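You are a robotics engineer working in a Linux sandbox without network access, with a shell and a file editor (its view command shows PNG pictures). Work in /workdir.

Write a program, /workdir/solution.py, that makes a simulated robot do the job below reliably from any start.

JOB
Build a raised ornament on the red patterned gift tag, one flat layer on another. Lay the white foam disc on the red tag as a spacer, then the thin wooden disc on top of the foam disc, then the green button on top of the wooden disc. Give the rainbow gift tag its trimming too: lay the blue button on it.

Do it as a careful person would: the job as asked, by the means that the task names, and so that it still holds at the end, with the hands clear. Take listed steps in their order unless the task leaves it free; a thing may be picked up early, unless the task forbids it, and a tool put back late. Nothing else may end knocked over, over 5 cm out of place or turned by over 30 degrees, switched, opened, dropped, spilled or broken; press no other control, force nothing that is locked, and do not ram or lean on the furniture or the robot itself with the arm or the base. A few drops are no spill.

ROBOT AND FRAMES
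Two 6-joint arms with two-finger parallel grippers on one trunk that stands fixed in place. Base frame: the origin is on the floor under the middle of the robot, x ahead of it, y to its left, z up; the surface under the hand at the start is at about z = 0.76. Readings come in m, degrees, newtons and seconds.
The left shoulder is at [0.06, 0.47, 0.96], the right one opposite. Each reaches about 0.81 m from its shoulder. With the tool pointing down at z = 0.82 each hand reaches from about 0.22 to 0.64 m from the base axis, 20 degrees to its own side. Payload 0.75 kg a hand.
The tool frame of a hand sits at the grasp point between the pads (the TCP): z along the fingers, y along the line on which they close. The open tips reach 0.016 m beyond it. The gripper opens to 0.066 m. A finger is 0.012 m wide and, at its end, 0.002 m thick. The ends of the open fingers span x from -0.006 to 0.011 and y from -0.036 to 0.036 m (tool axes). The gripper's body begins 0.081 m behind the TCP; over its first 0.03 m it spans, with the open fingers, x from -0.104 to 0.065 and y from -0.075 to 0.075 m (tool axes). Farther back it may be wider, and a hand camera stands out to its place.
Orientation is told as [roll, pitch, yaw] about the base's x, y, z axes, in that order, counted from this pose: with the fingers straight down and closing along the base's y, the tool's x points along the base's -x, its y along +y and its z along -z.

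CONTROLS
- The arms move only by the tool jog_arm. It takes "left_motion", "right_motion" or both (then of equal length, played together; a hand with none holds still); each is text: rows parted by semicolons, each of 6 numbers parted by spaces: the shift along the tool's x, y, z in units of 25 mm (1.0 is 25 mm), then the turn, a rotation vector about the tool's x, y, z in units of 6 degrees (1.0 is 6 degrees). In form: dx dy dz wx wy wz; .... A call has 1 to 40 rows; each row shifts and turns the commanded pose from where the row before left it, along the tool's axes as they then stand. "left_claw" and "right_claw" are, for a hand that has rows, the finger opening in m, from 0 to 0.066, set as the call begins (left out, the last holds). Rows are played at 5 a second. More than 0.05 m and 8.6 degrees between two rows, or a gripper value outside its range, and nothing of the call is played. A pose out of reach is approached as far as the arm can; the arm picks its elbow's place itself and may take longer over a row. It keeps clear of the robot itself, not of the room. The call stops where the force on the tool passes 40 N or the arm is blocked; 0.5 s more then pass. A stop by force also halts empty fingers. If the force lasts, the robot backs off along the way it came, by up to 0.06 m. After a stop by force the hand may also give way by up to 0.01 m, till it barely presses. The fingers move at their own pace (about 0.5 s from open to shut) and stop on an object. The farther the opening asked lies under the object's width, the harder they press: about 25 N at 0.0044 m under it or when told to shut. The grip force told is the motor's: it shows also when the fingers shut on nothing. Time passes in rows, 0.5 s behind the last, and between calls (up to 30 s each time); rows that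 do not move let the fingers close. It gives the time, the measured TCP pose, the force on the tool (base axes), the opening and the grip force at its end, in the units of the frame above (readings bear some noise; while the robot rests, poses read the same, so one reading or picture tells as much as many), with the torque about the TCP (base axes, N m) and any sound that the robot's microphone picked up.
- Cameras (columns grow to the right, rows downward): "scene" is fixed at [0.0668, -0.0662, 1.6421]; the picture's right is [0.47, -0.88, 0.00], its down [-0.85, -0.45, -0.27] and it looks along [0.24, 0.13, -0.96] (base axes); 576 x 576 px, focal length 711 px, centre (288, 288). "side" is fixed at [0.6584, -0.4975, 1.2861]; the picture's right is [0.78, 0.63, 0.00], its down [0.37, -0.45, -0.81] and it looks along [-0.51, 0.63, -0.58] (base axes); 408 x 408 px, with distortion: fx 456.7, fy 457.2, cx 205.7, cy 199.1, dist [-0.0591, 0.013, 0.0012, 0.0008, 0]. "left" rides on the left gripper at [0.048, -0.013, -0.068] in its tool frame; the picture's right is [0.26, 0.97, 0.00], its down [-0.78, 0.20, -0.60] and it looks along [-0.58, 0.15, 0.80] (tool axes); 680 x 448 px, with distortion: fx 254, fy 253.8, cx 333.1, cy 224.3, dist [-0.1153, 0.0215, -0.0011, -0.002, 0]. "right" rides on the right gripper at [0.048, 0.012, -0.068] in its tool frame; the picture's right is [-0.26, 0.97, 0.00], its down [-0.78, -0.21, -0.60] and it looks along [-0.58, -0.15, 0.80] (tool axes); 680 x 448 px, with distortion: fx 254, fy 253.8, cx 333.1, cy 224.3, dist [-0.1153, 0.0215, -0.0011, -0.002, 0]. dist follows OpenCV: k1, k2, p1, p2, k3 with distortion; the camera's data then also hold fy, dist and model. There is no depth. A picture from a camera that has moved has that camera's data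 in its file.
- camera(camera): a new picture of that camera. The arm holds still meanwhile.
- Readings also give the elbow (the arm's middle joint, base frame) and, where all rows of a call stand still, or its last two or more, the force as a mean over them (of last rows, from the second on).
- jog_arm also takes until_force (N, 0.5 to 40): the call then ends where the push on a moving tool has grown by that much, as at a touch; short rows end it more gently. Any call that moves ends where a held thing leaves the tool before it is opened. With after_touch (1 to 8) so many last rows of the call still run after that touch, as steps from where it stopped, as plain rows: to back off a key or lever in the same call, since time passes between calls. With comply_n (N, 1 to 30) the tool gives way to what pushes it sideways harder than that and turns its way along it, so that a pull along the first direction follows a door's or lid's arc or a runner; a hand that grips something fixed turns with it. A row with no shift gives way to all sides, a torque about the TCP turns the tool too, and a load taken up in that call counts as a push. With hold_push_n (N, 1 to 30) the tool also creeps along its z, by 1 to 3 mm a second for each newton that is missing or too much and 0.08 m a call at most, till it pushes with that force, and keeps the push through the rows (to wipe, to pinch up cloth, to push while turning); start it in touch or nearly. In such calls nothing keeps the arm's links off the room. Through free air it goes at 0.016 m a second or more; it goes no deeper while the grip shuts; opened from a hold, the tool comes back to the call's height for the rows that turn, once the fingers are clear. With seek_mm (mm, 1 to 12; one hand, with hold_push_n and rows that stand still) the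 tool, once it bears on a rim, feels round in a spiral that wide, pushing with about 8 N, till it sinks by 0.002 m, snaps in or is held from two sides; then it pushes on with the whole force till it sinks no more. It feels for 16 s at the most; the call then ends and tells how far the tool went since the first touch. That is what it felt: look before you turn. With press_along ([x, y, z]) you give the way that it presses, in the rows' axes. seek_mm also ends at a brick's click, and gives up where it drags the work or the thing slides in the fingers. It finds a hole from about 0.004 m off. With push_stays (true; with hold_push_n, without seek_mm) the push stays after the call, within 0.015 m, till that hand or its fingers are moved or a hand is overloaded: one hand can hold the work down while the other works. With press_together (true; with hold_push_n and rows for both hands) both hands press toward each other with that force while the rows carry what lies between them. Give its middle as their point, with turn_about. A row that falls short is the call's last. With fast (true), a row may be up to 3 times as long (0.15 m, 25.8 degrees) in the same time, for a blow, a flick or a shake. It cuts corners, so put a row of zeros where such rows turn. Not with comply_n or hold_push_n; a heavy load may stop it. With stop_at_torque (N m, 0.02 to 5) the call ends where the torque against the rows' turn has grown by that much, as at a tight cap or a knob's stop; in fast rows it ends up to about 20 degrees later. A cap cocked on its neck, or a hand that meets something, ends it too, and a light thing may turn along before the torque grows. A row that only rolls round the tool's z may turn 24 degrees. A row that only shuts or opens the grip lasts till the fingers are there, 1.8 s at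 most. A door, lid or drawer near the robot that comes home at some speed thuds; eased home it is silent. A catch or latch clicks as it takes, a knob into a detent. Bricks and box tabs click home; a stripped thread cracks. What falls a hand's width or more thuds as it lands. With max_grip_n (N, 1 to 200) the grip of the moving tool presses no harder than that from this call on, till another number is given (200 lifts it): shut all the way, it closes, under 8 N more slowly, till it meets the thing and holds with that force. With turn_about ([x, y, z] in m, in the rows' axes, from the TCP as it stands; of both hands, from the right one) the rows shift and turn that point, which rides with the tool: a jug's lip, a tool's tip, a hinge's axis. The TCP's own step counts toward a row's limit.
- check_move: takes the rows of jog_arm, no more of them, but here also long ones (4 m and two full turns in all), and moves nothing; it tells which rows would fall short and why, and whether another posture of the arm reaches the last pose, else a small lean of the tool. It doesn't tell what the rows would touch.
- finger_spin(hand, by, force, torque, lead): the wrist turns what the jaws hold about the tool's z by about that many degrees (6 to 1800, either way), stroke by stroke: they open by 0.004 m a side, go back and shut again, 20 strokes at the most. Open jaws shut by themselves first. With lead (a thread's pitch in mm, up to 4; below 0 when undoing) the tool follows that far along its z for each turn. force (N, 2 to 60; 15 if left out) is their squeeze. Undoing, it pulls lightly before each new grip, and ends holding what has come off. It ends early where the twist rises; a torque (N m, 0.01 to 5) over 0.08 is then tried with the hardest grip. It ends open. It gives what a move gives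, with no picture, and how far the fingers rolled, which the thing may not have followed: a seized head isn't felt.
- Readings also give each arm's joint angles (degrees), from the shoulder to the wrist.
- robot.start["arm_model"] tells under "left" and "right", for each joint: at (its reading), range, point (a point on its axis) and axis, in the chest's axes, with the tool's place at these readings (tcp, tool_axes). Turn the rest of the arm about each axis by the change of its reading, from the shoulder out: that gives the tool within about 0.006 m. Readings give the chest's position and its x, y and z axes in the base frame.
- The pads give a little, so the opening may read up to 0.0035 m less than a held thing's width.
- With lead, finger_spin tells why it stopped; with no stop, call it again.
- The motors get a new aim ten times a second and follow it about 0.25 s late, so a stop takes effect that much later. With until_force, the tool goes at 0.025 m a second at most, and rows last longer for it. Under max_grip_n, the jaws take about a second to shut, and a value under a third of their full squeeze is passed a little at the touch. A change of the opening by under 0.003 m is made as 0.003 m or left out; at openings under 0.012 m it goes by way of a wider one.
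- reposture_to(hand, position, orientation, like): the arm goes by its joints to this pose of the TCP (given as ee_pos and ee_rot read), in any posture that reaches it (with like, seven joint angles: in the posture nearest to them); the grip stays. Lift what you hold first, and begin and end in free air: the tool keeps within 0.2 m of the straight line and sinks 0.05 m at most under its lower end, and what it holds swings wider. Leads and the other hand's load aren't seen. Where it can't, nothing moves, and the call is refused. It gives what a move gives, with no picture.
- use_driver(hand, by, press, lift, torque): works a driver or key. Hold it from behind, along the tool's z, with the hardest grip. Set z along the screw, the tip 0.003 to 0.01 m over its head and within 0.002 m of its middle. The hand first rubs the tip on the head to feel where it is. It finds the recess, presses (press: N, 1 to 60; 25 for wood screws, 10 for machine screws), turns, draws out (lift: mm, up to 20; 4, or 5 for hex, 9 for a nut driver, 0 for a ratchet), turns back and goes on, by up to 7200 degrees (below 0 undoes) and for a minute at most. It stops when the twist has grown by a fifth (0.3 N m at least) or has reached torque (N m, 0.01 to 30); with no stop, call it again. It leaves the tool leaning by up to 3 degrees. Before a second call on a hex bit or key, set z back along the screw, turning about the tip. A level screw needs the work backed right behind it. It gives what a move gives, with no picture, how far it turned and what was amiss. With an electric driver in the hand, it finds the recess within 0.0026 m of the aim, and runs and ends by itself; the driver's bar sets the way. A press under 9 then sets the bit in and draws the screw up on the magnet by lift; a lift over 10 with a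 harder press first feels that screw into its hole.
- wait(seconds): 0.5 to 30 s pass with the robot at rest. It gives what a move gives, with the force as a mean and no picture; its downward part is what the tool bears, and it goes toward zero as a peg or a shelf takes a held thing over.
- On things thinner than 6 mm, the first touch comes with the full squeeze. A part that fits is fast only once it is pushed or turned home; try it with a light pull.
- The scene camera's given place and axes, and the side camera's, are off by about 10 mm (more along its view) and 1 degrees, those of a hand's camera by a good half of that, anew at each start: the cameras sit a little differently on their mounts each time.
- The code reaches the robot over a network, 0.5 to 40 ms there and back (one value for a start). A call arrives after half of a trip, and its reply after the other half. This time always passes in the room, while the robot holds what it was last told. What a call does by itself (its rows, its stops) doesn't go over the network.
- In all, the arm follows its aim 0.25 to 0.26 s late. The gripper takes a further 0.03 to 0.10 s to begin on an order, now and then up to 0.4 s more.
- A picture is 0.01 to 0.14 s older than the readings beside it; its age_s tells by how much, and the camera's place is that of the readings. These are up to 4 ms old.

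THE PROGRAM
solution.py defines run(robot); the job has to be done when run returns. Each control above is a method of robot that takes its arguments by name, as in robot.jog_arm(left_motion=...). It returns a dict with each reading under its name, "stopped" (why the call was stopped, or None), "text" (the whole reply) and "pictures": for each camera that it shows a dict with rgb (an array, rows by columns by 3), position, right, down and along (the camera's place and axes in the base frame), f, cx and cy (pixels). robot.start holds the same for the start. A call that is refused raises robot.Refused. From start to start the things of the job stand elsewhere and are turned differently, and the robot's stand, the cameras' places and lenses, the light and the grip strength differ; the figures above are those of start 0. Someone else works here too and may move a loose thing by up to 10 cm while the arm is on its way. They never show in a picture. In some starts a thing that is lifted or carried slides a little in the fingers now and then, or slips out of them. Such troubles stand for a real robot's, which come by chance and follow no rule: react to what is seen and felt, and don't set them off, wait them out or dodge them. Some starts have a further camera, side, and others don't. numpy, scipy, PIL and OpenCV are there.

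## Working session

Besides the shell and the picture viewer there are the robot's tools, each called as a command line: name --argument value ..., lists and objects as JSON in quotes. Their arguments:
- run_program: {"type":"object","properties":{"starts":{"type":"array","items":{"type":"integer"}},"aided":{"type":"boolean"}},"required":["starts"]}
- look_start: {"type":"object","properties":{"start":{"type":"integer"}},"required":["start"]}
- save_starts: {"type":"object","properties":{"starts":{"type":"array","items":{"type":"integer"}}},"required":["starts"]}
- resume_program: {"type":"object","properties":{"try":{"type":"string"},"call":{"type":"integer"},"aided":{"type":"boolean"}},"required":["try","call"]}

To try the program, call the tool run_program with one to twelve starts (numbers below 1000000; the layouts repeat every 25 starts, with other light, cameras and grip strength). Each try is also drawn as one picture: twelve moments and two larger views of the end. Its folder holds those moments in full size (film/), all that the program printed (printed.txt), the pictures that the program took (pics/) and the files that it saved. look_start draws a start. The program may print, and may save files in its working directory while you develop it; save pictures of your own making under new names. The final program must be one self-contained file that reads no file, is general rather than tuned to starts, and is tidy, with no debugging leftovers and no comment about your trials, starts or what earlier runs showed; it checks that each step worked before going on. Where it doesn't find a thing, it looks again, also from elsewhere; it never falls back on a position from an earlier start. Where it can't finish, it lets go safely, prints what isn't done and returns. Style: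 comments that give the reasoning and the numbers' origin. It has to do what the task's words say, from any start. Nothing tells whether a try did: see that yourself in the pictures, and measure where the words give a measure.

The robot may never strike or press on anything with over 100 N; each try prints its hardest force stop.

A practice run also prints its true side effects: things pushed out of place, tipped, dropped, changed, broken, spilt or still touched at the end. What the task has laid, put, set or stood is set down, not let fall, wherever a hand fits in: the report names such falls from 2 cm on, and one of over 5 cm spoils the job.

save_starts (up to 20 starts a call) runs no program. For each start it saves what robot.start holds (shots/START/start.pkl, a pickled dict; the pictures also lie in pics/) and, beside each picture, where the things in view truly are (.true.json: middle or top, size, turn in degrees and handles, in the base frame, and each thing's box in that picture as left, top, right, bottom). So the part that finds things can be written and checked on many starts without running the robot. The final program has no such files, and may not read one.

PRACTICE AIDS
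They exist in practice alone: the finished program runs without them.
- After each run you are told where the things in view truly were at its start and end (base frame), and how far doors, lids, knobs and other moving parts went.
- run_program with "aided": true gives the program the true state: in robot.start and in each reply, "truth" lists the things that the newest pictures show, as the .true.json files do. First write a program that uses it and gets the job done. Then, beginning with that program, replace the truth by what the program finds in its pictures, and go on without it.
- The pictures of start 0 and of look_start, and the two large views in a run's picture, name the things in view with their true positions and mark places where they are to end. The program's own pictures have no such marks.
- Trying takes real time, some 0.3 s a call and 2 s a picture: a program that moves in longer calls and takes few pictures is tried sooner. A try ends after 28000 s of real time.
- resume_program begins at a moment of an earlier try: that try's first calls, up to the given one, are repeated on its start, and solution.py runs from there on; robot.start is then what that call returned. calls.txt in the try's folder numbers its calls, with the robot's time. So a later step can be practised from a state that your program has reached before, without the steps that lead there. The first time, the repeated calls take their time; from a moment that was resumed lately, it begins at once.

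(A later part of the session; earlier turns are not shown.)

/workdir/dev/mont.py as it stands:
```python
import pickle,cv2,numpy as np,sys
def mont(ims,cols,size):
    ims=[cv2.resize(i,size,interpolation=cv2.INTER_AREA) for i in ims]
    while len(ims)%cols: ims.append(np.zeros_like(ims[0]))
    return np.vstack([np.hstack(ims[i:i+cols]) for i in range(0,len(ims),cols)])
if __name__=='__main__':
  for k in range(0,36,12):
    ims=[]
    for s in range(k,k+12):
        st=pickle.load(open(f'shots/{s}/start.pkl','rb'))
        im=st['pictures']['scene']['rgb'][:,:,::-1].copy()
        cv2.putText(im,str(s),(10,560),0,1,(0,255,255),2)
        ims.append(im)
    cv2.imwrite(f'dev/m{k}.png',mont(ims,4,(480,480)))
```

View /workdir/dev/h0.png

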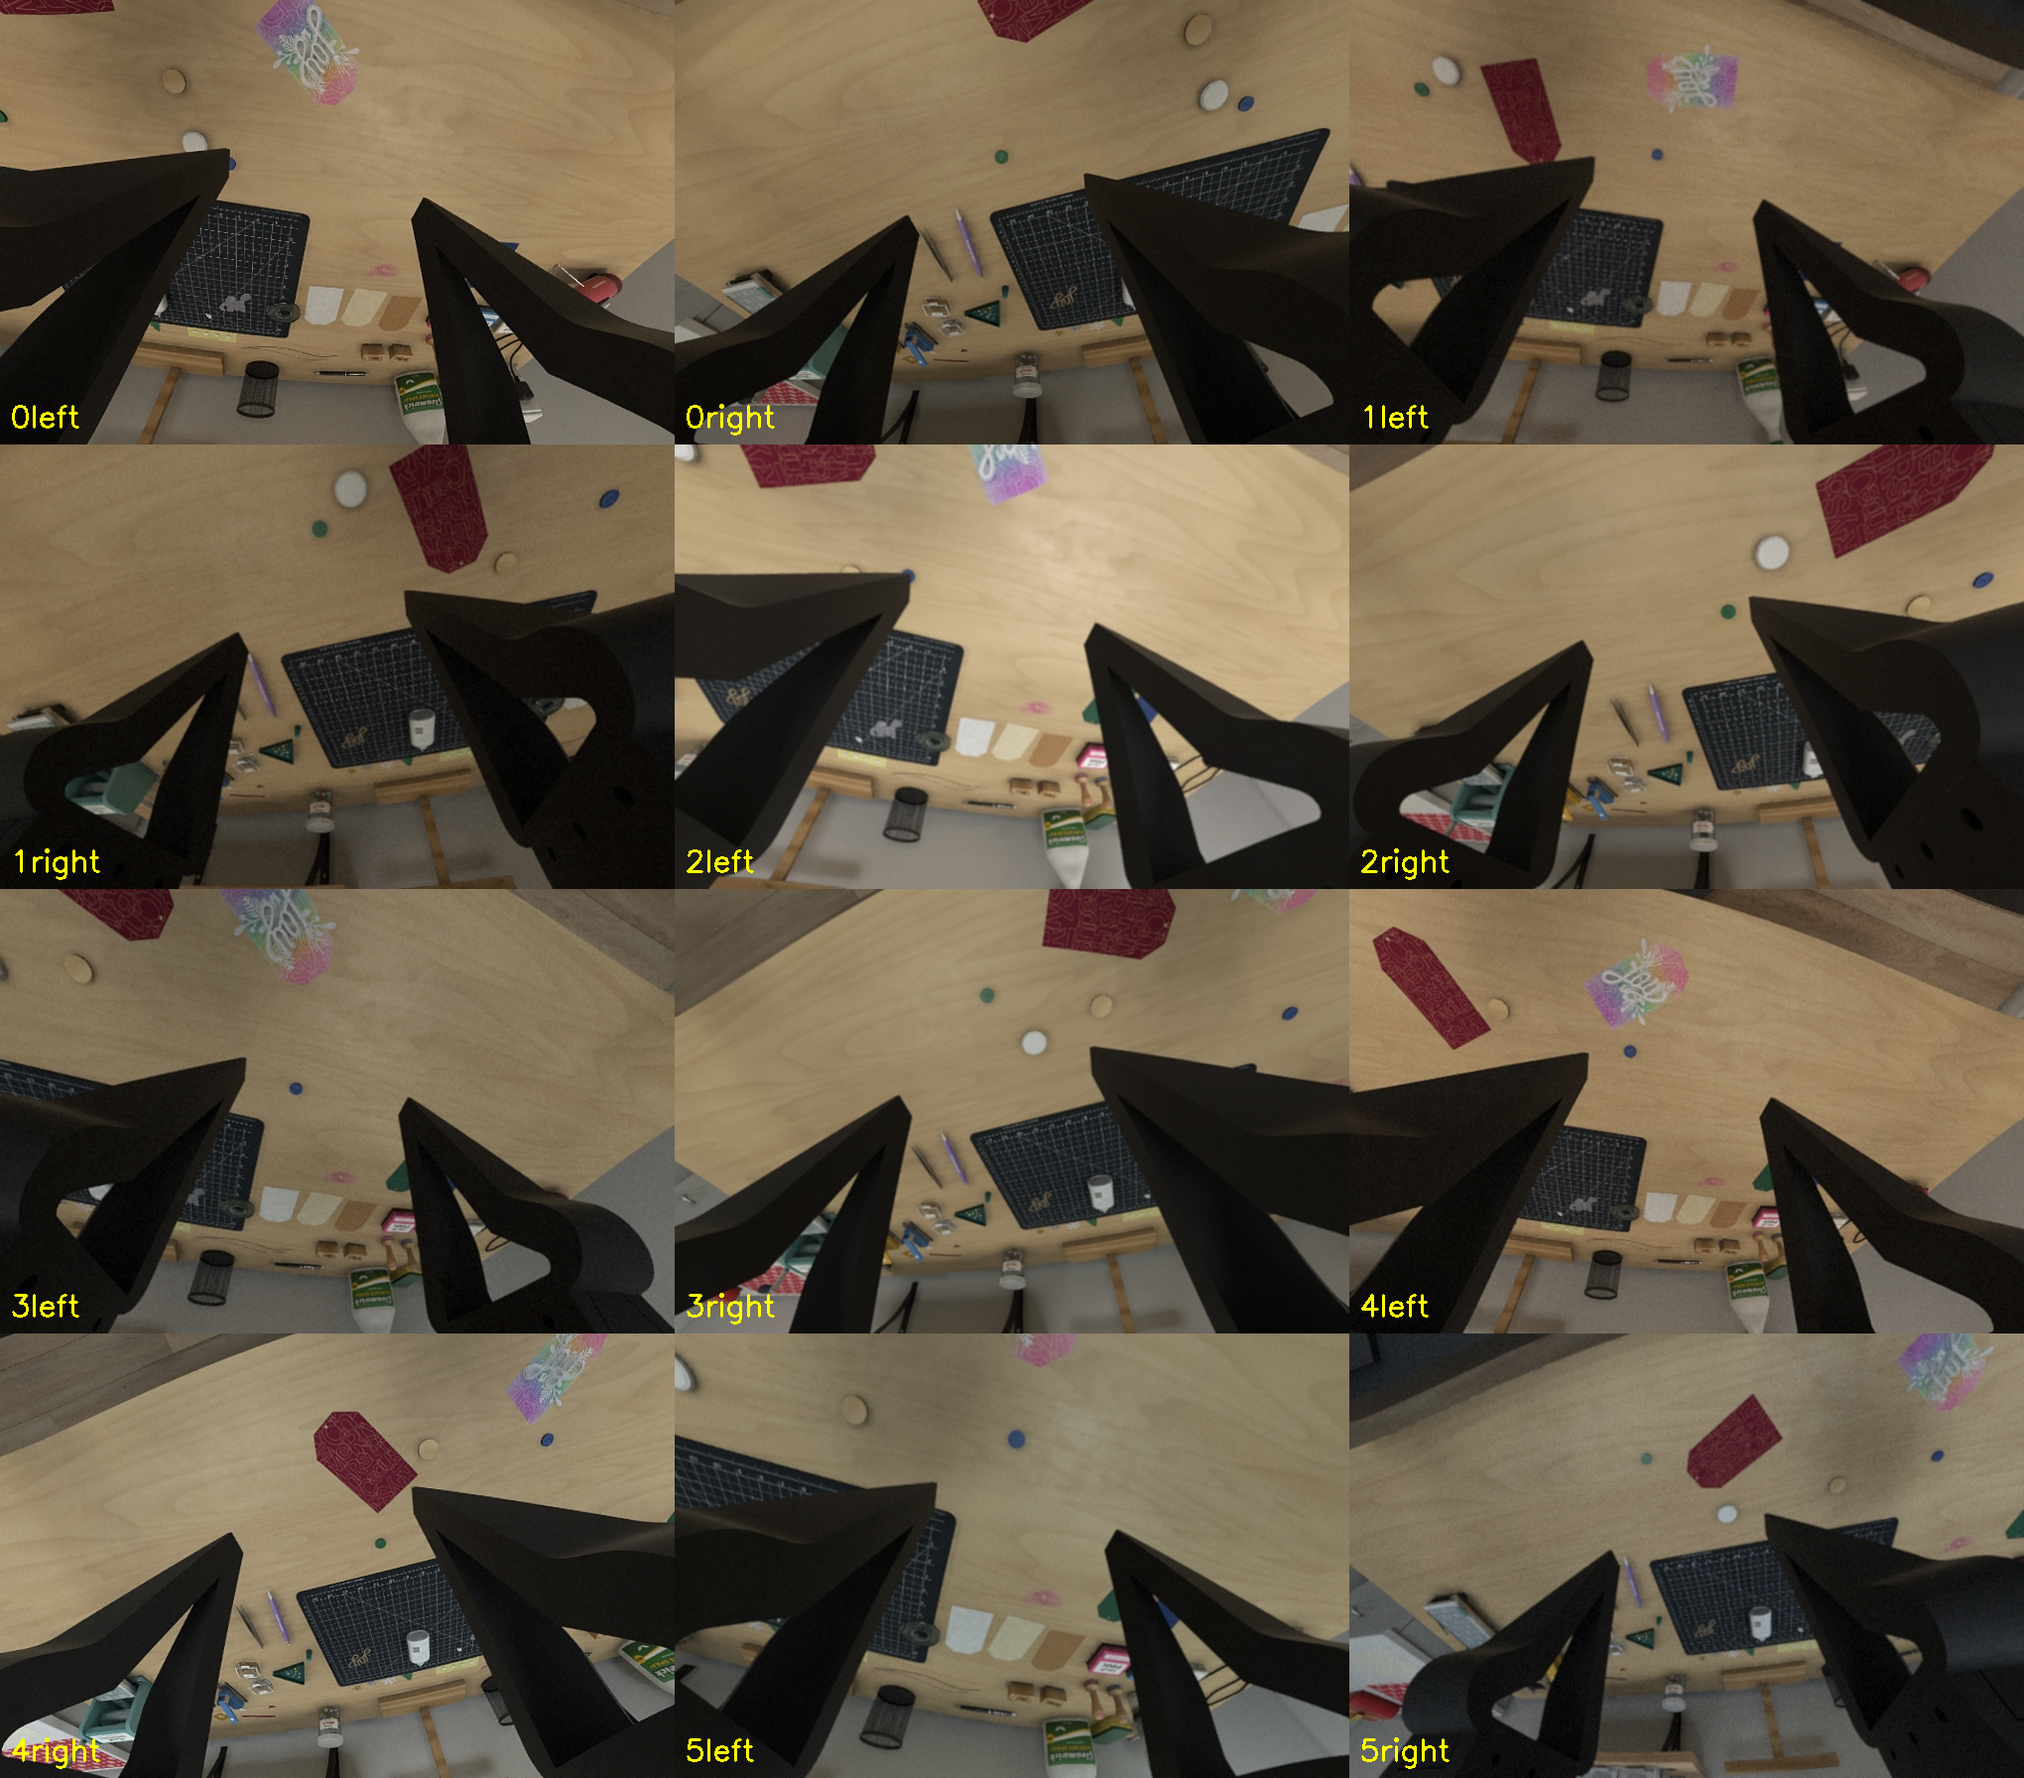

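```bash
cd /workdir; cat > solution.py <<'E'
import numpy as np, pickle
from scipy.spatial.transform import Rotation as Rot
R0=np.diag([-1.,1,-1])
def pose(r,h):
    return np.array(r[h+'_ee_pos']), Rot.from_euler('xyz',r[h+'_ee_rot'],degrees=True).as_matrix()@R0
def run(robot):
    log=[]
    def rec(tag,r):
        log.append((tag,r))
        print(tag,r['t'],r['right_ee_pos'],r['right_ee_rot'],r['right_wrist_force'],r['right_finger_gap'],r['right_grip_force'],r['stopped'],list(r.get('pictures',{})))
        return r
    r=rec('start',robot.start)
    r=rec('zero',robot.jog_arm(right_motion='0 0 0 0 0 0'))
    print(r['text'])
    r=rec('zero',robot.jog_arm(right_motion='0 0 0 0 0 0'))
    r=rec('down100',robot.jog_arm(right_motion='0 0 1 0 0 0;0 0 1 0 0 0;0 0 1 0 0 0;0 0 1 0 0 0'))
    r=rec('wait',robot.wait(seconds=1))
    r=rec('zero',robot.jog_arm(right_motion='0 0 0 0 0 0'))
    for i in range(8):
        r=rec('dn1',robot.jog_arm(right_motion='0 0 0.04 0 0 0'))
    for i in range(10):
        r=rec('up2',robot.jog_arm(right_motion='0 0 -0.08 0 0 0'))
    for i in range(8):
        r=rec('y2',robot.jog_arm(right_motion='0 0.08 0 0 0 0'))
    for i in range(8):
        r=rec('-y2',robot.jog_arm(right_motion='0 -0.08 0 0 0 0'))
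    for g in [0.066,0.05,0.035,0.02,0.0]:
        r=rec('gap',robot.jog_arm(right_motion='0 0 0 0 0 0',right_claw=g,left_motion='0 0 0 0 0 0',left_claw=g))
        r=rec('cam',robot.camera(camera='right'))
        r=rec('cam',robot.camera(camera='left'))
    print(r['text'])
    print(robot.check_move(right_motion='0 8 0 0 0 0;0 8 0 0 0 0'))
    pickle.dump(log,open('log.pkl','wb'))
E
```

```text
(no output)
```

run_program --starts '[0]' --aided true

```text
start 0: the program crashed; ended at 31 s after 41 calls; force stops 0; side effects: none; picture: runs/003_start0/film.png
truly, at the start (base frame, m): spare dauber foam middle [0.439, 0.065, 0.763], turned 106.0 degrees; red gift tag middle [0.298, -0.08, 0.76], turned -168.0 degrees; wooden disc middle [0.374, 0.045, 0.762], turned 102.0 degrees; green button middle [0.443, -0.172, 0.761], turned 140.0 degrees; blue button middle [0.458, 0.105, 0.761], turned 61.0 degrees; rainbow gift tag middle [0.324, 0.184, 0.761], turned -41.0 degrees; gem picker pen middle [0.561, -0.26, 0.765], turned 83.0 degrees; tweezer leg middle [0.571, -0.313, 0.764], turned to -0.0 degrees (shut 0.0, open 5.0); steel tweezers middle [0.562, -0.318, 0.764], turned 177.0 degrees; glue cap middle [0.665, -0.24, 0.77], turned -90.0 degrees; craft mat middle [0.665, 0.0, 0.761], turned -90.0 degrees; gold glitter word middle [0.72, -0.15, 0.763], turned -90.0 degrees; green blank tag middle [0.555, 0.462, 0.76], turned -96.0 degrees; craft glue bottle middle [0.724, -0.03, 0.774], turned -90.0 degrees; white blank tag middle [0.705, 0.268, 0.76], turned -87.0 degrees; gold gem box lid middle [0.673, -0.375, 0.776], turned to -0.0 degrees (shut 0.0, open 150.0)
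truly, at the end (base frame, m): spare dauber foam middle [0.439, 0.065, 0.763], turned 106.0 degrees; red gift tag middle [0.298, -0.08, 0.76], turned -168.0 degrees; wooden disc middle [0.374, 0.045, 0.762], turned 102.0 degrees; green button middle [0.443, -0.172, 0.761], turned 140.0 degrees; blue button middle [0.458, 0.105, 0.761], turned 61.0 degrees; rainbow gift tag middle [0.324, 0.184, 0.761], turned -41.0 degrees; gem picker pen middle [0.561, -0.26, 0.765], turned 83.0 degrees; tweezer leg middle [0.571, -0.313, 0.764], turned to -0.0 degrees (shut 0.0, open 5.0); steel tweezers middle [0.562, -0.318, 0.764], turned 177.0 degrees; glue cap middle [0.665, -0.24, 0.77], turned -90.0 degrees; craft mat middle [0.665, 0.0, 0.761], turned -90.0 degrees; gold glitter word middle [0.72, -0.15, 0.763], turned -90.0 degrees; craft glue bottle middle [0.724, -0.03, 0.774], turned -90.0 degrees; gold gem box lid middle [0.673, -0.375, 0.776], turned to -0.0 degrees (shut 0.0, open 150.0); gold gem box middle [0.675, -0.375, 0.768], turned -104.0 degrees; triangular gem tray middle [0.735, -0.293, 0.764], turned -78.0 degrees
truly, parts that move: tweezer leg turns from 0 (shut) to 5 (open) degrees: -0 at the start, -0 to -0 on the way, -0 at the end; gold gem box lid turns from 0 (shut) to 150 (open) degrees: -0 at the start, -0 to -0 on the way, -0 at the end
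[-0.9, 0.9, 0.0] [-4.8, -5.8, -5.4] 0.0661 0.1 None []
up2 16.0 [0.3886, -0.1494, 0.8781] [-1.1, 1.1, 0.0] [-6.6, -6.7, -4.9] 0.0661 0.0 None []
up2 16.8 [0.3887, -0.1494, 0.8791] [-1.2, 1.2, 0.0] [-6.9, -6.3, -6.1] 0.0661 0.0 None []
up2 17.5 [0.3884, -0.1498, 0.8802] [-1.3, 1.3, 0.0] [-6.9, -5.8, -6.5] 0.0661 0.1 None []
up2 18.2 [0.3881, -0.1501, 0.8806] [-1.4, 1.4, 0.0] [-5.0, -5.2, -6.6] 0.0661 0.1 None []
y2 19.0 [0.3891, -0.1486, 0.8829] [-1.3, 1.3, 0.0] [-5.7, -6.6, -6.5] 0.0661 0.1 None []
y2 19.7 [0.3901, -0.1463, 0.8852] [-1.0, 1.0, 0.0] [-7.8, -8.4, -4.6] 0.0661 0.1 None []
y2 20.4 [0.3903, -0.1437, 0.8873] [-0.8, 0.8, 0.1] [-9.2, -9.7, -3.6] 0.0661 0.1 None []
y2 21.2 [0.39, -0.1421, 0.8886] [-0.7, 0.7, 0.1] [-10.4, -12.2, -3.4] 0.0661 0.1 None []
y2 21.9 [0.3904, -0.1395, 0.8909] [-0.5, 0.5, 0.1] [-11.3, -12.3, -2.7] 0.0661 0.1 None []
y2 22.6 [0.3909, -0.137, 0.8934] [-0.3, 0.3, 0.1] [-13.3, -15.2, -2.6] 0.0661 0.1 None []
y2 23.4 [0.3902, -0.1352, 0.893] [-0.3, 0.3, 0.0] [-13.6, -13.4, -2.2] 0.0661 0.0 None []
y2 24.1 [0.3905, -0.133, 0.8927] [-0.3, 0.3, 0.0] [-13.7, -14.8, -2.0] 0.0661 0.0 None []
-y2 24.8 [0.3906, -0.1329, 0.8927] [-0.3, 0.3, 0.0] [-5.3, -4.0, 0.3] 0.0661 0.1 None []
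-y2 25.5 [0.3907, -0.133, 0.8926] [-0.4, 0.3, 0.0] [3.9, 4.0, 3.5] 0.0661 0.1 None []
-y2 26.3 [0.3908, -0.1354, 0.8907] [-0.6, 0.6, 0.1] [7.8, 8.9, 4.1] 0.0661 0.1 None []
-y2 27.0 [0.39, -0.1374, 0.8885] [-0.8, 0.7, 0.1] [9.0, 10.3, 2.6] 0.0661 0.1 None []
-y2 27.7 [0.3907, -0.1399, 0.8869] [-0.9, 0.9, 0.1] [10.2, 10.5, 1.4] 0.0661 0.0 None []
-y2 28.5 [0.3897, -0.1423, 0.8838] [-1.1, 1.1, 0.1] [12.4, 12.6, 1.0] 0.0661 0.0 None []
-y2 29.2 [0.3906, -0.1442, 0.8832] [-1.2, 1.2, 0.1] [12.8, 13.9, -0.7] 0.0661 0.0 None []
-y2 29.9 [0.3901, -0.1467, 0.881] [-1.4, 1.4, 0.0] [14.7, 14.5, -0.6] 0.0661 0.0 None []
gap 30.7 [0.3901, -0.1468, 0.881] [-1.4, 1.4, 0.0] [14.0, 13.8, -0.9] 0.0661 0.2 None []
Traceback (most recent call last):
  File "solution.py", line 29, in run
    r=rec('cam',robot.camera(camera='right'))
  File "solution.py", line 10, in rec
    print(tag,r['t'],r['right_ee_pos'],r['right_ee_rot'],r['right_wrist_force'],r['right_finger_gap'],r['right_grip_force'],r['stopped'],list(r.get('pictures',{})))
              ~^^^^^
KeyError: 't'
```

```bash
cd /workdir; ls runs/003_start0 runs/003_start0/*/ | head -40; head -52 runs/003_start0/printed.txt | cut -c1-200
```

```text
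runs/003_start0:
calls.txt
film
film.png
pics
printed.txt
solution.py

runs/003_start0/film/:
00_0s.png
01_5s.png
02_5s.png
03_10s.png
04_15s.png
05_15s.png
06_20s.png
07_20s.png
08_26s.png
09_31s.png
10_31s.png
11_31s.png

runs/003_start0/pics/:
000_left.json
000_left.png
000_right.json
000_right.png
000_scene.json
000_scene.png
000_side.json
000_side.png
047_right.json
047_right.png
start 0.0 [0.3914, -0.1468, 0.9777] [-0.6, 0.6, 0.0] [0.2, -0.2, 0.5] 0.0661 0.1 None ['scene', 'right', 'left', 'side']
zero 0.8 [0.3918, -0.1464, 0.9776] [-0.5, 0.5, 0.0] [7.9, 8.0, 4.8] 0.0661 0.1 None []
t: 0.8
left_ee_pos: [0.3696, 0.1949, 0.9936]
left_ee_rot: [0.3, 0.5, -0.1]
left_wrist_force: [-1.0, 2.1, -1.4]
left_mean force: [-0.66, 1.45, -0.71]
left_wrist_torque: [-0.19, -0.11, 0.02]
left_finger_gap: 0.0661
left_grip_force: 0.0
left_joint angles: [41.6, 11.9, 0.0, 87.3, 0.1, 81.5, 41.4]
left_elbow: [0.1499, 0.39, 1.2411]
right_ee_pos: [0.3918, -0.1464, 0.9776]
right_ee_rot: [-0.5, 0.5, 0.0]
right_wrist_force: [7.9, 8.0, 4.8]
right_mean force: [6.05, 6.16, 3.68]
right_wrist_torque: [-0.27, 0.23, -0.02]
right_finger_gap: 0.0661
right_grip_force: 0.1
right_joint angles: [44.3, 22.1, 0.0, 75.2, 0.0, 83.4, 44.2]
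right_elbow: [0.18, -0.3529, 1.2147]
right joints allow a turn about the tool's z of: [130.0, -220.0]
chest position: [-0.0001, -0.0001, 0.96]
chest axes: [[1.0, 0.0, 0.0], [0.0, 1.0, 0.0], [0.0, 0.0, 1.0]]
zero 1.5 [0.3917, -0.1465, 0.9774] [-0.5, 0.5, 0.0] [7.7, 7.6, 4.1] 0.0661 0.1 None []
down100 2.8 [0.3924, -0.1454, 0.8876] [0.0, 0.0, 0.1] [3.9, 2.8, 4.9] 0.0661 0.0 None []
wait 4.3 [0.3922, -0.1457, 0.8865] [0.0, 0.0, 0.1] [2.0, 1.5, 6.0] 0.0661 0.1 None []
zero 5.1 [0.3921, -0.1458, 0.8862] [0.0, 0.0, 0.1] [1.8, 1.3, 5.6] 0.0661 0.0 None []
dn1 5.8 [0.3924, -0.1456, 0.8852] [0.0, 0.0, 0.0] [4.0, 2.5, 6.0] 0.0661 0.1 None []
dn1 6.5 [0.3924, -0.1457, 0.8841] [0.0, 0.0, 0.0] [2.1, 1.9, 5.3] 0.0661 0.1 None []
dn1 7.3 [0.3925, -0.1454, 0.8835] [0.0, 0.0, 0.0] [2.6, 3.1, 6.3] 0.0661 0.1 None []
dn1 8.0 [0.3926, -0.1454, 0.8824] [0.0, 0.0, 0.0] [3.7, 2.6, 6.8] 0.0661 0.0 None []
dn1 8.7 [0.3926, -0.1455, 0.8811] [0.0, 0.0, 0.0] [3.1, 3.8, 6.5] 0.0661 0.1 None []
dn1 9.5 [0.3924, -0.1458, 0.8798] [0.0, 0.0, 0.0] [3.2, 4.0, 5.8] 0.0661 0.0 None []
dn1 10.2 [0.3923, -0.1459, 0.8795] [0.0, 0.0, 0.0] [2.8, 3.1, 5.1] 0.0661 0.0 None []
dn1 10.9 [0.3925, -0.1454, 0.8779] [0.1, -0.1, 0.0] [4.1, 3.0, 6.6] 0.0661 0.0 None []
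up2 11.7 [0.3922, -0.1457, 0.8774] [0.0, 0.0, 0.0] [-2.8, -1.8, 2.3] 0.0661 0.1 None []
up2 12.4 [0.3917, -0.1463, 0.8773] [-0.1, 0.1, 0.0] [-3.1, -2.3, 1.5] 0.0661 0.1 None []
up2 13.1 [0.3911, -0.1471, 0.8773] [-0.4, 0.4, 0.0] [-5.0, -3.9, -0.4] 0.0661 0.1 None []
up2 13.8 [0.3906, -0.1476, 0.8773] [-0.5, 0.5, 0.0] [-1.8, -1.4, -1.4] 0.0661 0.0 None []
up2 14.6 [0.3899, -0.1483, 0.8774] [-0.7, 0.7, 0.0] [-4.5, -4.1, -3.0] 0.0661 0.0 None []
up2 15.3 [0.3891, -0.149, 0.8777] [-0.9, 0.9, 0.0] [-4.8, -5.8, -5.4] 0.0661 0.1 None []
up2 16.0 [0.3886, -0.1494, 0.8781] [-1.1, 1.1, 0.0] [-6.6, -6.7, -4.9] 0.0661 0.0 None []
up2 16.8 [0.3887, -0.1494, 0.8791] [-1.2, 1.2, 0.0] [-6.9, -6.3, -6.1] 0.0661 0.0 None []
up2 17.5 [0.3884, -0.1498, 0.8802] [-1.3, 1.3, 0.0] [-6.9, -5.8, -6.5] 0.0661 0.1 None []
up2 18.2 [0.3881, -0.1501, 0.8806] [-1.4, 1.4, 0.0] [-5.0, -5.2, -6.6] 0.0661 0.1 None []
y2 19.0 [0.3891, -0.1486, 0.8829] [-1.3, 1.3, 0.0] [-5.7, -6.6, -6.5] 0.0661 0.1 None []
y2 19.7 [0.3901, -0.1463, 0.8852] [-1.0, 1.0, 0.0] [-7.8, -8.4, -4.6] 0.0661 0.1 None []
y2 20.4 [0.3903, -0.1437, 0.8873] [-0.8, 0.8, 0.1] [-9.2, -9.7, -3.6] 0.0661 0.1 None []
y2 21.2 [0.39, -0.1421, 0.8886] [-0.7, 0.7, 0.1] [-10.4, -12.2, -3.4] 0.0661 0.1 None []
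y2 21.9 [0.3904, -0.1395, 0.8909] [-0.5, 0.5, 0.1] [-11.3, -12.3, -2.7] 0.0661 0.1 None []
y2 22.6 [0.3909, -0.137, 0.8934] [-0.3, 0.3, 0.1] [-13.3, -15.2, -2.6] 0.0661 0.1 None []
```

```bash
cd /workdir; cat > solution.py <<'E'
import numpy as np, pickle
from scipy.spatial.transform import Rotation as Rot
R0=np.diag([-1.,1,-1])
def pose(r,h):
    return np.array(r[h+'_ee_pos']), Rot.from_euler('xyz',r[h+'_ee_rot'],degrees=True).as_matrix()@R0
def ori(yaw,tilt=0):
    return Rot.from_euler('z',yaw,degrees=True).as_matrix()@Rot.from_euler('y',-tilt,degrees=True).as_matrix()@R0
def run(robot):
    log=[]
    cmd={h:pose(robot.start,h) for h in ('left','right')}
    last={'r':robot.start}
    def move(h,p,R,claw=None,tag='move'):
        p0,Ra=cmd[h]
        rv=Rot.from_matrix(Ra.T@R).as_rotvec()
        n=int(max(1,np.ceil(np.linalg.norm(p-p0)/0.025),np.ceil(np.degrees(np.linalg.norm(rv))/7)))
        rows=[]
        for i in range(n):
            Ri=Ra@Rot.from_rotvec(rv*i/n).as_matrix()
            rows.append(' '.join('%.5f'%v for v in np.r_[Ri.T@(p-p0)/n/0.025,np.degrees(rv)/n/6]))
        rows.append('0 0 0 0 0 0')
        kw={h+'_motion':';'.join(rows)}
        if claw is not None: kw[h+'_claw']=claw
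        r=robot.jog_arm(**kw)
        cmd[h]=(np.array(p),R); last['r']=r
        log.append(dict(tag=tag,h=h,cmd=cmd[h],r=r))
        if r['stopped']: print(tag,r['text'])
        return r
    def pic(c,tag):
        r=robot.camera(camera=c)
        log.append(dict(tag=tag,h=c,pic=r['pictures'][c],r=last['r'],truth=r.get('truth'),cmd=cmd.get(c)))
        return r
    log.append(dict(tag='start',r=robot.start))
    rng=np.random.default_rng(int(robot.start['left_ee_pos'][0]*1e4))
    park={'left':np.array([0.36,0.40,0.95]),'right':np.array([0.36,-0.40,0.95])}
    for h in park: move(h,park[h],ori(0))
    r=pic('scene','scene'); print(r.keys(), r['text'])
    for h,s in (('right',-1),('left',1)):
        move(h,np.array([0.33,s*0.28,0.80]),ori(-s*90))
        for g in [0.066,0.055,0.044,0.033,0.022,0.011,0.0,0.03,0.066]:
            move(h,*cmd[h],claw=g,tag='gap'); pic(h,'gap')
        for i in range(16):
            while True:
                p=np.array([rng.uniform(0.3,0.48),s*rng.uniform(-0.05,0.2),rng.choice([0.80,0.82,0.86,0.9])])
                d=p[:2]-[0.06,s*0.47]; az=np.degrees(np.arctan2(d[1],d[0])); dist=np.linalg.norm(d)
                if dist<0.64: break
            tilt=max(0,(dist-0.56)/0.2*57)
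            yaw=az+(rng.uniform(-50,50) if tilt==0 else 0)
            move(h,p,ori(yaw,tilt)); pic(h,'pose')
            if i%2:
                move(h,p+[0,0,0.03],ori(yaw,tilt)); move(h,p,ori(yaw,tilt)); pic(h,'pose')
        move(h,park[h],ori(0))
    pickle.dump(log,open('log.pkl','wb'))
E
```

```text
(no output)
```

run_program --starts '[0,2,4]' --aided true

```text
start 0: the program ran to its end; ended at 144 s after 155 calls; force stops 0; side effects: none; picture: runs/004_start0/film.png
truly, at the start (base frame, m): spare dauber foam middle [0.439, 0.065, 0.763], turned 106.0 degrees; red gift tag middle [0.298, -0.08, 0.76], turned -168.0 degrees; wooden disc middle [0.374, 0.045, 0.762], turned 102.0 degrees; green button middle [0.443, -0.172, 0.761], turned 140.0 degrees; blue button middle [0.458, 0.105, 0.761], turned 61.0 degrees; rainbow gift tag middle [0.324, 0.184, 0.761], turned -41.0 degrees; gem picker pen middle [0.561, -0.26, 0.765], turned 83.0 degrees; tweezer leg middle [0.571, -0.313, 0.764], turned to -0.0 degrees (shut 0.0, open 5.0); steel tweezers middle [0.562, -0.318, 0.764], turned 177.0 degrees; glue cap middle [0.665, -0.24, 0.77], turned -90.0 degrees; craft mat middle [0.665, 0.0, 0.761], turned -90.0 degrees; gold glitter word middle [0.72, -0.15, 0.763], turned -90.0 degrees; green blank tag middle [0.555, 0.462, 0.76], turned -96.0 degrees; craft glue bottle middle [0.724, -0.03, 0.774], turned -90.0 degrees; white blank tag middle [0.705, 0.268, 0.76], turned -87.0 degrees; gold gem box lid middle [0.673, -0.375, 0.776], turned to -0.0 degrees (shut 0.0, open 150.0)
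truly, at the end (base frame, m): spare dauber foam middle [0.439, 0.065, 0.763], turned 106.0 degrees; red gift tag middle [0.298, -0.08, 0.76], turned -168.0 degrees; wooden disc middle [0.374, 0.045, 0.762], turned 102.0 degrees; green button middle [0.443, -0.172, 0.761], turned 140.0 degrees; blue button middle [0.458, 0.105, 0.761], turned 61.0 degrees; rainbow gift tag middle [0.324, 0.184, 0.761], turned -41.0 degrees; green blank tag middle [0.555, 0.462, 0.76], turned -96.0 degrees; steel tweezers middle [0.562, -0.318, 0.764], turned 177.0 degrees; tweezer leg middle [0.571, -0.313, 0.764], turned to -0.0 degrees (shut 0.0, open 5.0); gem picker pen middle [0.561, -0.26, 0.765], turned 83.0 degrees; gold gem box lid middle [0.673, -0.375, 0.776], turned to -0.0 degrees (shut 0.0, open 150.0); gold gem box middle [0.675, -0.375, 0.768], turned -104.0 degrees; glue cap middle [0.665, -0.24, 0.77], turned -90.0 degrees; embossing folder lid middle [0.589, -0.704, 0.798], turned to -0.0 degrees (shut 0.0, open 115.0); white blank tag middle [0.705, 0.268, 0.76], turned -87.0 degrees; press bed middle [0.59, -0.705, 0.791], slid to 0.0 (shut 0.0, open 0.21)
truly, parts that move: tweezer leg turns from 0 (shut) to 5 (open) degrees: -0 at the start, -0 to -0 on the way, -0 at the end; gold gem box lid turns from 0 (shut) to 150 (open) degrees: -0 at the start, -0 to -0 on the way, -0 at the end; embossing folder lid turns from 0 (shut) to 115 (open) degrees: -0 at the start, -0 to -0 on the way, -0 at the end; press bed slides from 0 (shut) to 210 (open) mm: 0 at the start, 0 to 0 on the way, 0 at the end; silver gem box lid turns from 0 (shut) to 150 (open) degrees: -0 at the start, -0 to -0 on the way, -0 at the end
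dict_keys(['stopped', 'text', 'taken', 'truth', 'pictures']) taken

start 2: the program ran to its end; ended at 141 s after 155 calls; force stops 0; side effects: none; picture: runs/004_start2/film.png
truly, at the start (base frame, m): spare dauber foam middle [0.415, -0.086, 0.763], turned -138.0 degrees; red gift tag middle [0.383, 0.026, 0.76], turned 15.0 degrees; wooden disc middle [0.504, 0.07, 0.762], turned -114.0 degrees; green button middle [0.466, -0.135, 0.761], turned -114.0 degrees; blue button middle [0.488, 0.133, 0.761], turned 62.0 degrees; rainbow gift tag middle [0.333, 0.198, 0.761], turned 127.0 degrees; gem picker pen middle [0.611, -0.26, 0.765], turned 83.0 degrees; tweezer leg middle [0.621, -0.313, 0.764], turned to -0.0 degrees (shut 0.0, open 5.0); steel tweezers middle [0.612, -0.318, 0.764], turned 177.0 degrees; glue cap middle [0.715, -0.24, 0.77], turned -90.0 degrees; green blank tag middle [0.605, 0.462, 0.76], turned -96.0 degrees; craft mat middle [0.715, 0.0, 0.761], turned -90.0 degrees; white blank tag middle [0.755, 0.268, 0.76], turned -87.0 degrees; cream blank tag middle [0.75, 0.342, 0.76], turned -94.0 degrees; gold glitter word middle [0.77, -0.15, 0.763], turned -90.0 degrees; clear mounting tape middle [0.776, 0.199, 0.765], turned -90.0 degrees
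truly, at the end (base frame, m): spare dauber foam middle [0.415, -0.086, 0.763], turned -138.0 degrees; red gift tag middle [0.455, 0.035, 0.76], turned 33.0 degrees; wooden disc middle [0.504, 0.07, 0.762], turned -114.0 degrees; green button middle [0.466, -0.135, 0.761], turned -114.0 degrees; blue button middle [0.488, 0.133, 0.761], turned 62.0 degrees; rainbow gift tag middle [0.333, 0.198, 0.761], turned 127.0 degrees; green blank tag middle [0.605, 0.462, 0.76], turned -96.0 degrees; steel tweezers middle [0.612, -0.318, 0.764], turned 177.0 degrees; tweezer leg middle [0.621, -0.313, 0.764], turned to -0.0 degrees (shut 0.0, open 5.0); blue blank tag middle [0.61, 0.538, 0.76], turned -85.0 degrees; gem picker pen middle [0.611, -0.26, 0.765], turned 83.0 degrees; gold gem box lid middle [0.723, -0.375, 0.776], turned to -0.0 degrees (shut 0.0, open 150.0); gold gem box middle [0.725, -0.375, 0.768], turned -104.0 degrees; pink ink pad lid middle [0.735, 0.51, 0.774], turned -86.0 degrees; pink ink pad middle [0.735, 0.51, 0.767], turned -86.0 degrees; cream blank tag middle [0.75, 0.342, 0.76], turned -94.0 degrees
truly, parts that move: tweezer leg turns from 0 (shut) to 5 (open) degrees: -0 at the start, -0 to -0 on the way, -0 at the end; gold gem box lid turns from 0 (shut) to 150 (open) degrees: -0 at the start, -0 to -0 on the way, -0 at the end; heat tool switch slides from 0 (shut) to 10 (open) mm: -0 at the start, -0 to -0 on the way, -0 at the end; embossing folder lid turns from 0 (shut) to 115 (open) degrees: -0 at the start, -0 to -0 on the way, -0 at the end; press bed slides from 0 (shut) to 210 (open) mm: 0 at the start, 0 to 0 on the way, 0 at the end
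dict_keys(['stopped', 'text', 'taken', 'truth', 'pictures']) taken

start 4: the program ran to its end; ended at 143 s after 155 calls; force stops 0; side effects: none; picture: runs/004_start4/film.png
truly, at the start (base frame, m): spare dauber foam middle [0.489, -0.035, 0.763], turned -12.0 degrees; red gift tag middle [0.392, -0.167, 0.76], turned 122.0 degrees; wooden disc middle [0.398, -0.088, 0.762], turned -96.0 degrees; green button middle [0.511, -0.166, 0.761], turned -34.0 degrees; blue button middle [0.422, 0.072, 0.761], turned -61.0 degrees; rainbow gift tag middle [0.344, 0.072, 0.761], turned 37.0 degrees; gem picker pen middle [0.611, -0.36, 0.765], turned 83.0 degrees; tweezer leg middle [0.621, -0.413, 0.764], turned to -0.0 degrees (shut 0.0, open 5.0); steel tweezers middle [0.612, -0.418, 0.764], turned 177.0 degrees; green blank tag middle [0.605, 0.362, 0.76], turned -96.0 degrees; glue cap middle [0.715, -0.34, 0.77], turned -90.0 degrees; craft mat middle [0.715, -0.1, 0.761], turned -90.0 degrees
truly, at the end (base frame, m): spare dauber foam middle [0.489, -0.035, 0.763], turned -12.0 degrees; red gift tag middle [0.42, -0.215, 0.76], turned 108.0 degrees; wooden disc middle [0.398, -0.088, 0.762], turned -96.0 degrees; green button middle [0.511, -0.166, 0.761], turned -34.0 degrees; blue button middle [0.422, 0.072, 0.761], turned -61.0 degrees; rainbow gift tag middle [0.344, 0.072, 0.761], turned 37.0 degrees; green blank tag middle [0.605, 0.362, 0.76], turned -96.0 degrees; blue blank tag middle [0.61, 0.438, 0.76], turned -85.0 degrees; gem picker pen middle [0.611, -0.36, 0.765], turned 83.0 degrees; tweezer leg middle [0.621, -0.413, 0.764], turned to -0.0 degrees (shut 0.0, open 5.0); steel tweezers middle [0.612, -0.418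, 0.764], turned 177.0 degrees; glue cap middle [0.715, -0.34, 0.77], turned -90.0 degrees; gold gem box lid middle [0.723, -0.475, 0.776], turned to -0.0 degrees (shut 0.0, open 150.0); gold gem box middle [0.725, -0.475, 0.768], turned -104.0 degrees; brown blank tag middle [0.758, 0.318, 0.76], turned -88.0 degrees
truly, parts that move: tweezer leg turns from 0 (shut) to 5 (open) degrees: -0 at the start, -0 to -0 on the way, -0 at the end; gold gem box lid turns from 0 (shut) to 150 (open) degrees: -0 at the start, -0 to -0 on the way, -0 at the end; heat tool switch slides from 0 (shut) to 10 (open) mm: -0 at the start, -0 to -0 on the way, -0 at the end
dict_keys(['stopped', 'text', 'taken', 'truth', 'pictures']) taken
```

```bash
cd /workdir; cat > dev/m3.py <<'E'
import pickle,cv2,numpy as np,sys
from mont import mont
L=pickle.load(open('runs/004_start0/log.pkl','rb'))
ims=[e['pic']['rgb'][:,:,::-1].copy() for e in L if 'pic' in e and e['h']=='right']
sel=[0,2,4,6,9,10,12,15,18]
cv2.imwrite('dev/h0.png',mont([ims[i] for i in sel],3,(680,448)))
E
python dev/m3.py
```

```text
(no output)
```

View /workdir/dev/h0.png

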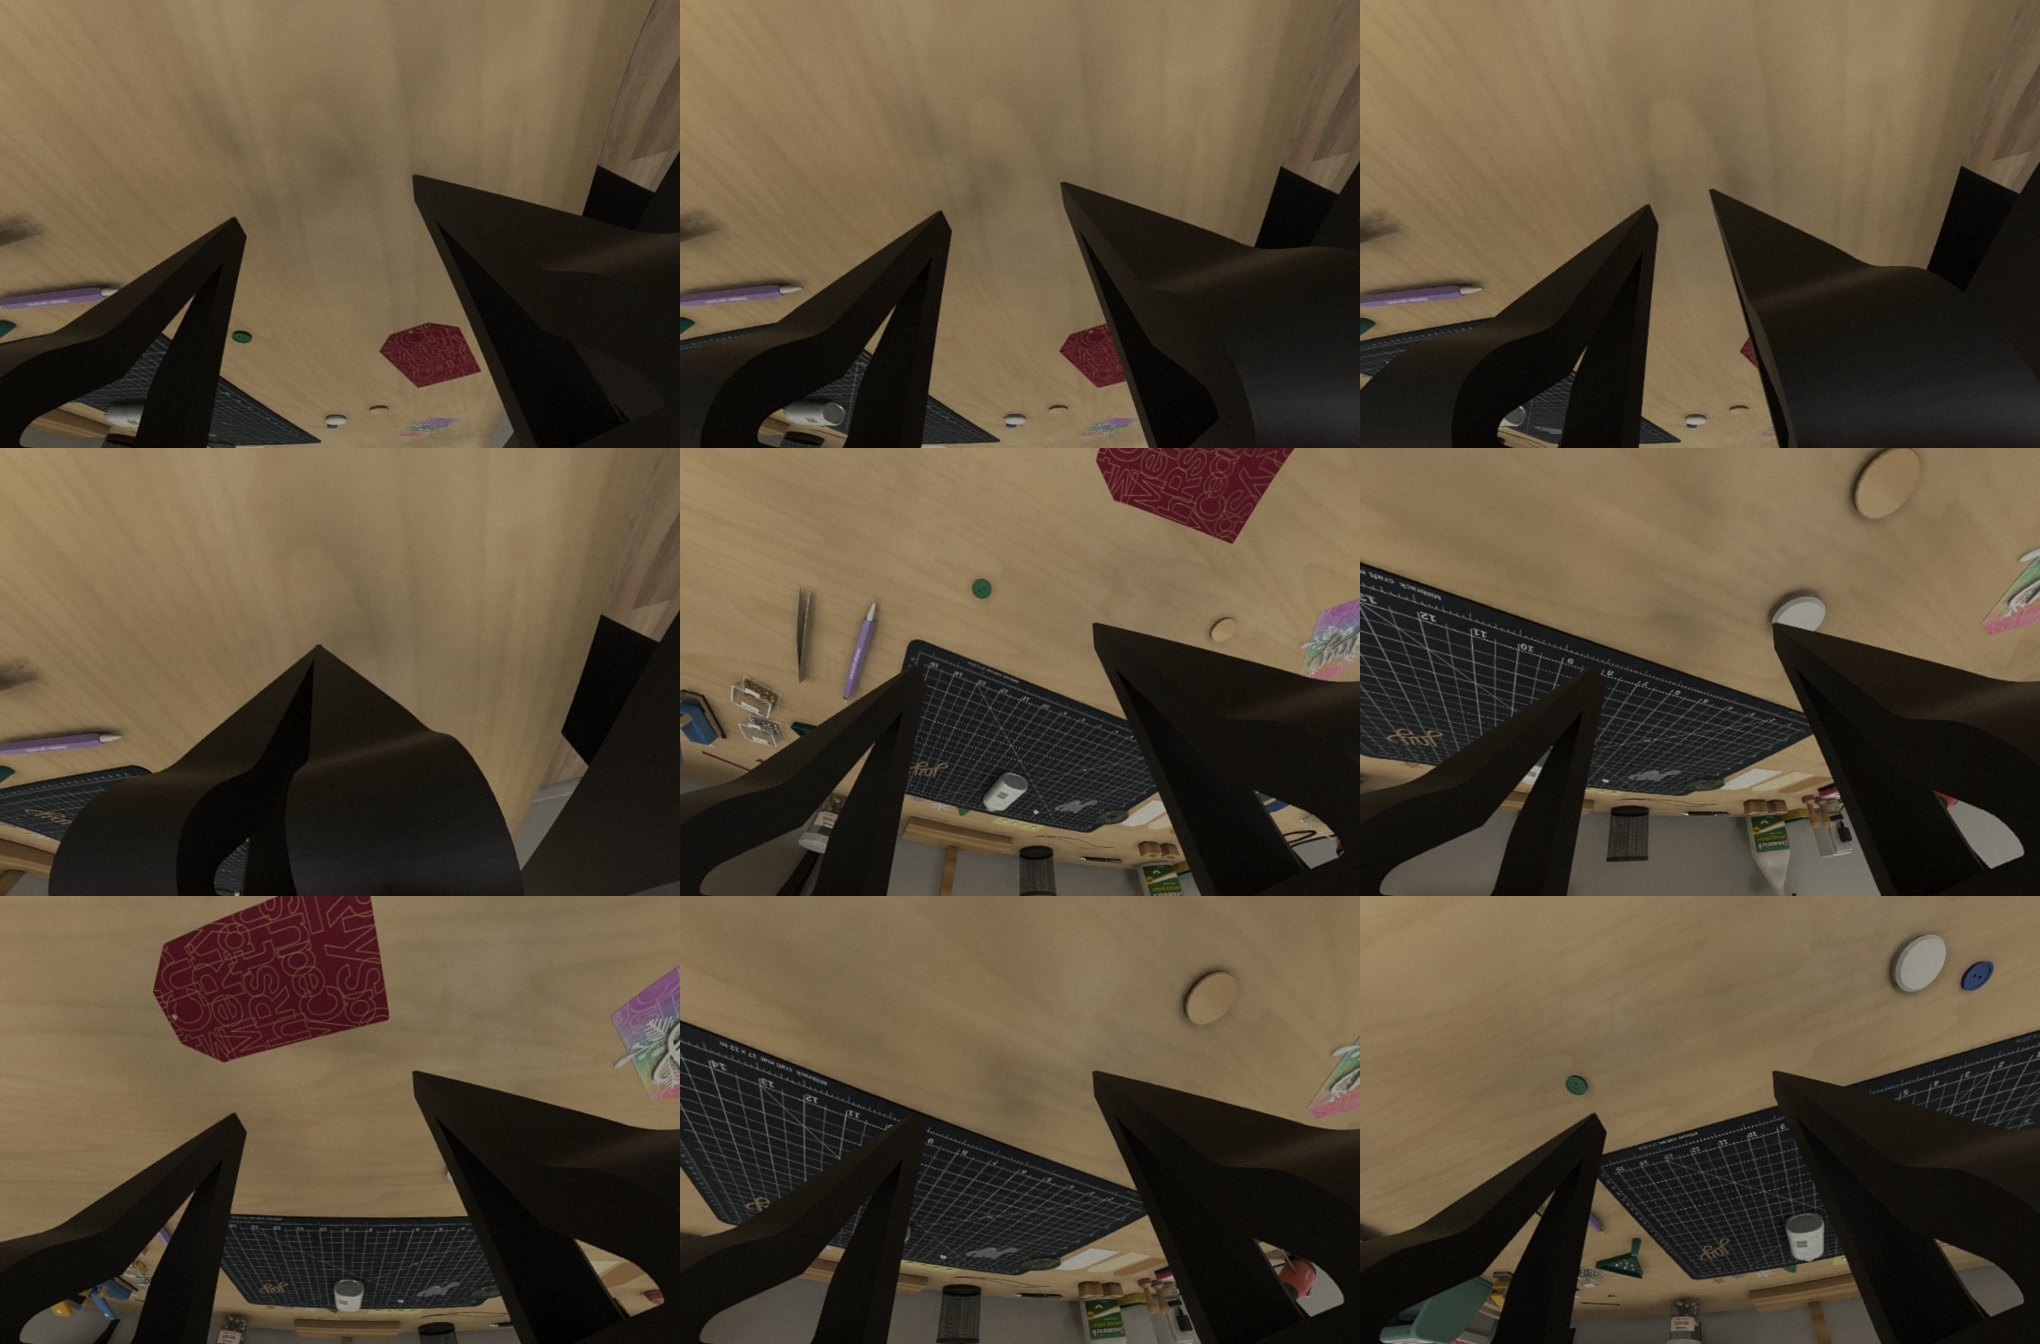

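```bash
cd /workdir; cat > dev/m3.py <<'E'
import pickle,cv2,numpy as np,sys
out=[]
for run,h in [('004_start0','right'),('004_start2','left'),('004_start4','right')]:
  L=pickle.load(open(f'runs/{run}/log.pkl','rb'))
  es=[e for e in L if 'pic' in e and e['h']==h and e['tag']=='gap']
  print([e['r'][h+'_finger_gap'] for e in es])
  row=[]
  for i in (0,3):
    im=es[i]['pic']['rgb'][130:260,200:460,::-1].astype(np.float32)/255
    im=(im**0.5*255).astype(np.uint8)
    row.append(cv2.resize(im,None,fx=3.5,fy=3.5,interpolation=cv2.INTER_CUBIC))
  out.append(np.hstack(row))
cv2.imwrite('dev/h0.png',np.vstack(out))
E
python dev/m3.py
```

```text
[0.0661, 0.0549, 0.044, 0.033, 0.0221, 0.0109, 0.0, 0.03, 0.0661]
[0.0659, 0.0551, 0.0439, 0.0331, 0.022, 0.0112, 0.0, 0.0299, 0.0659]
[0.0659, 0.055, 0.0442, 0.033, 0.0221, 0.0109, 0.0, 0.0301, 0.0659]
```

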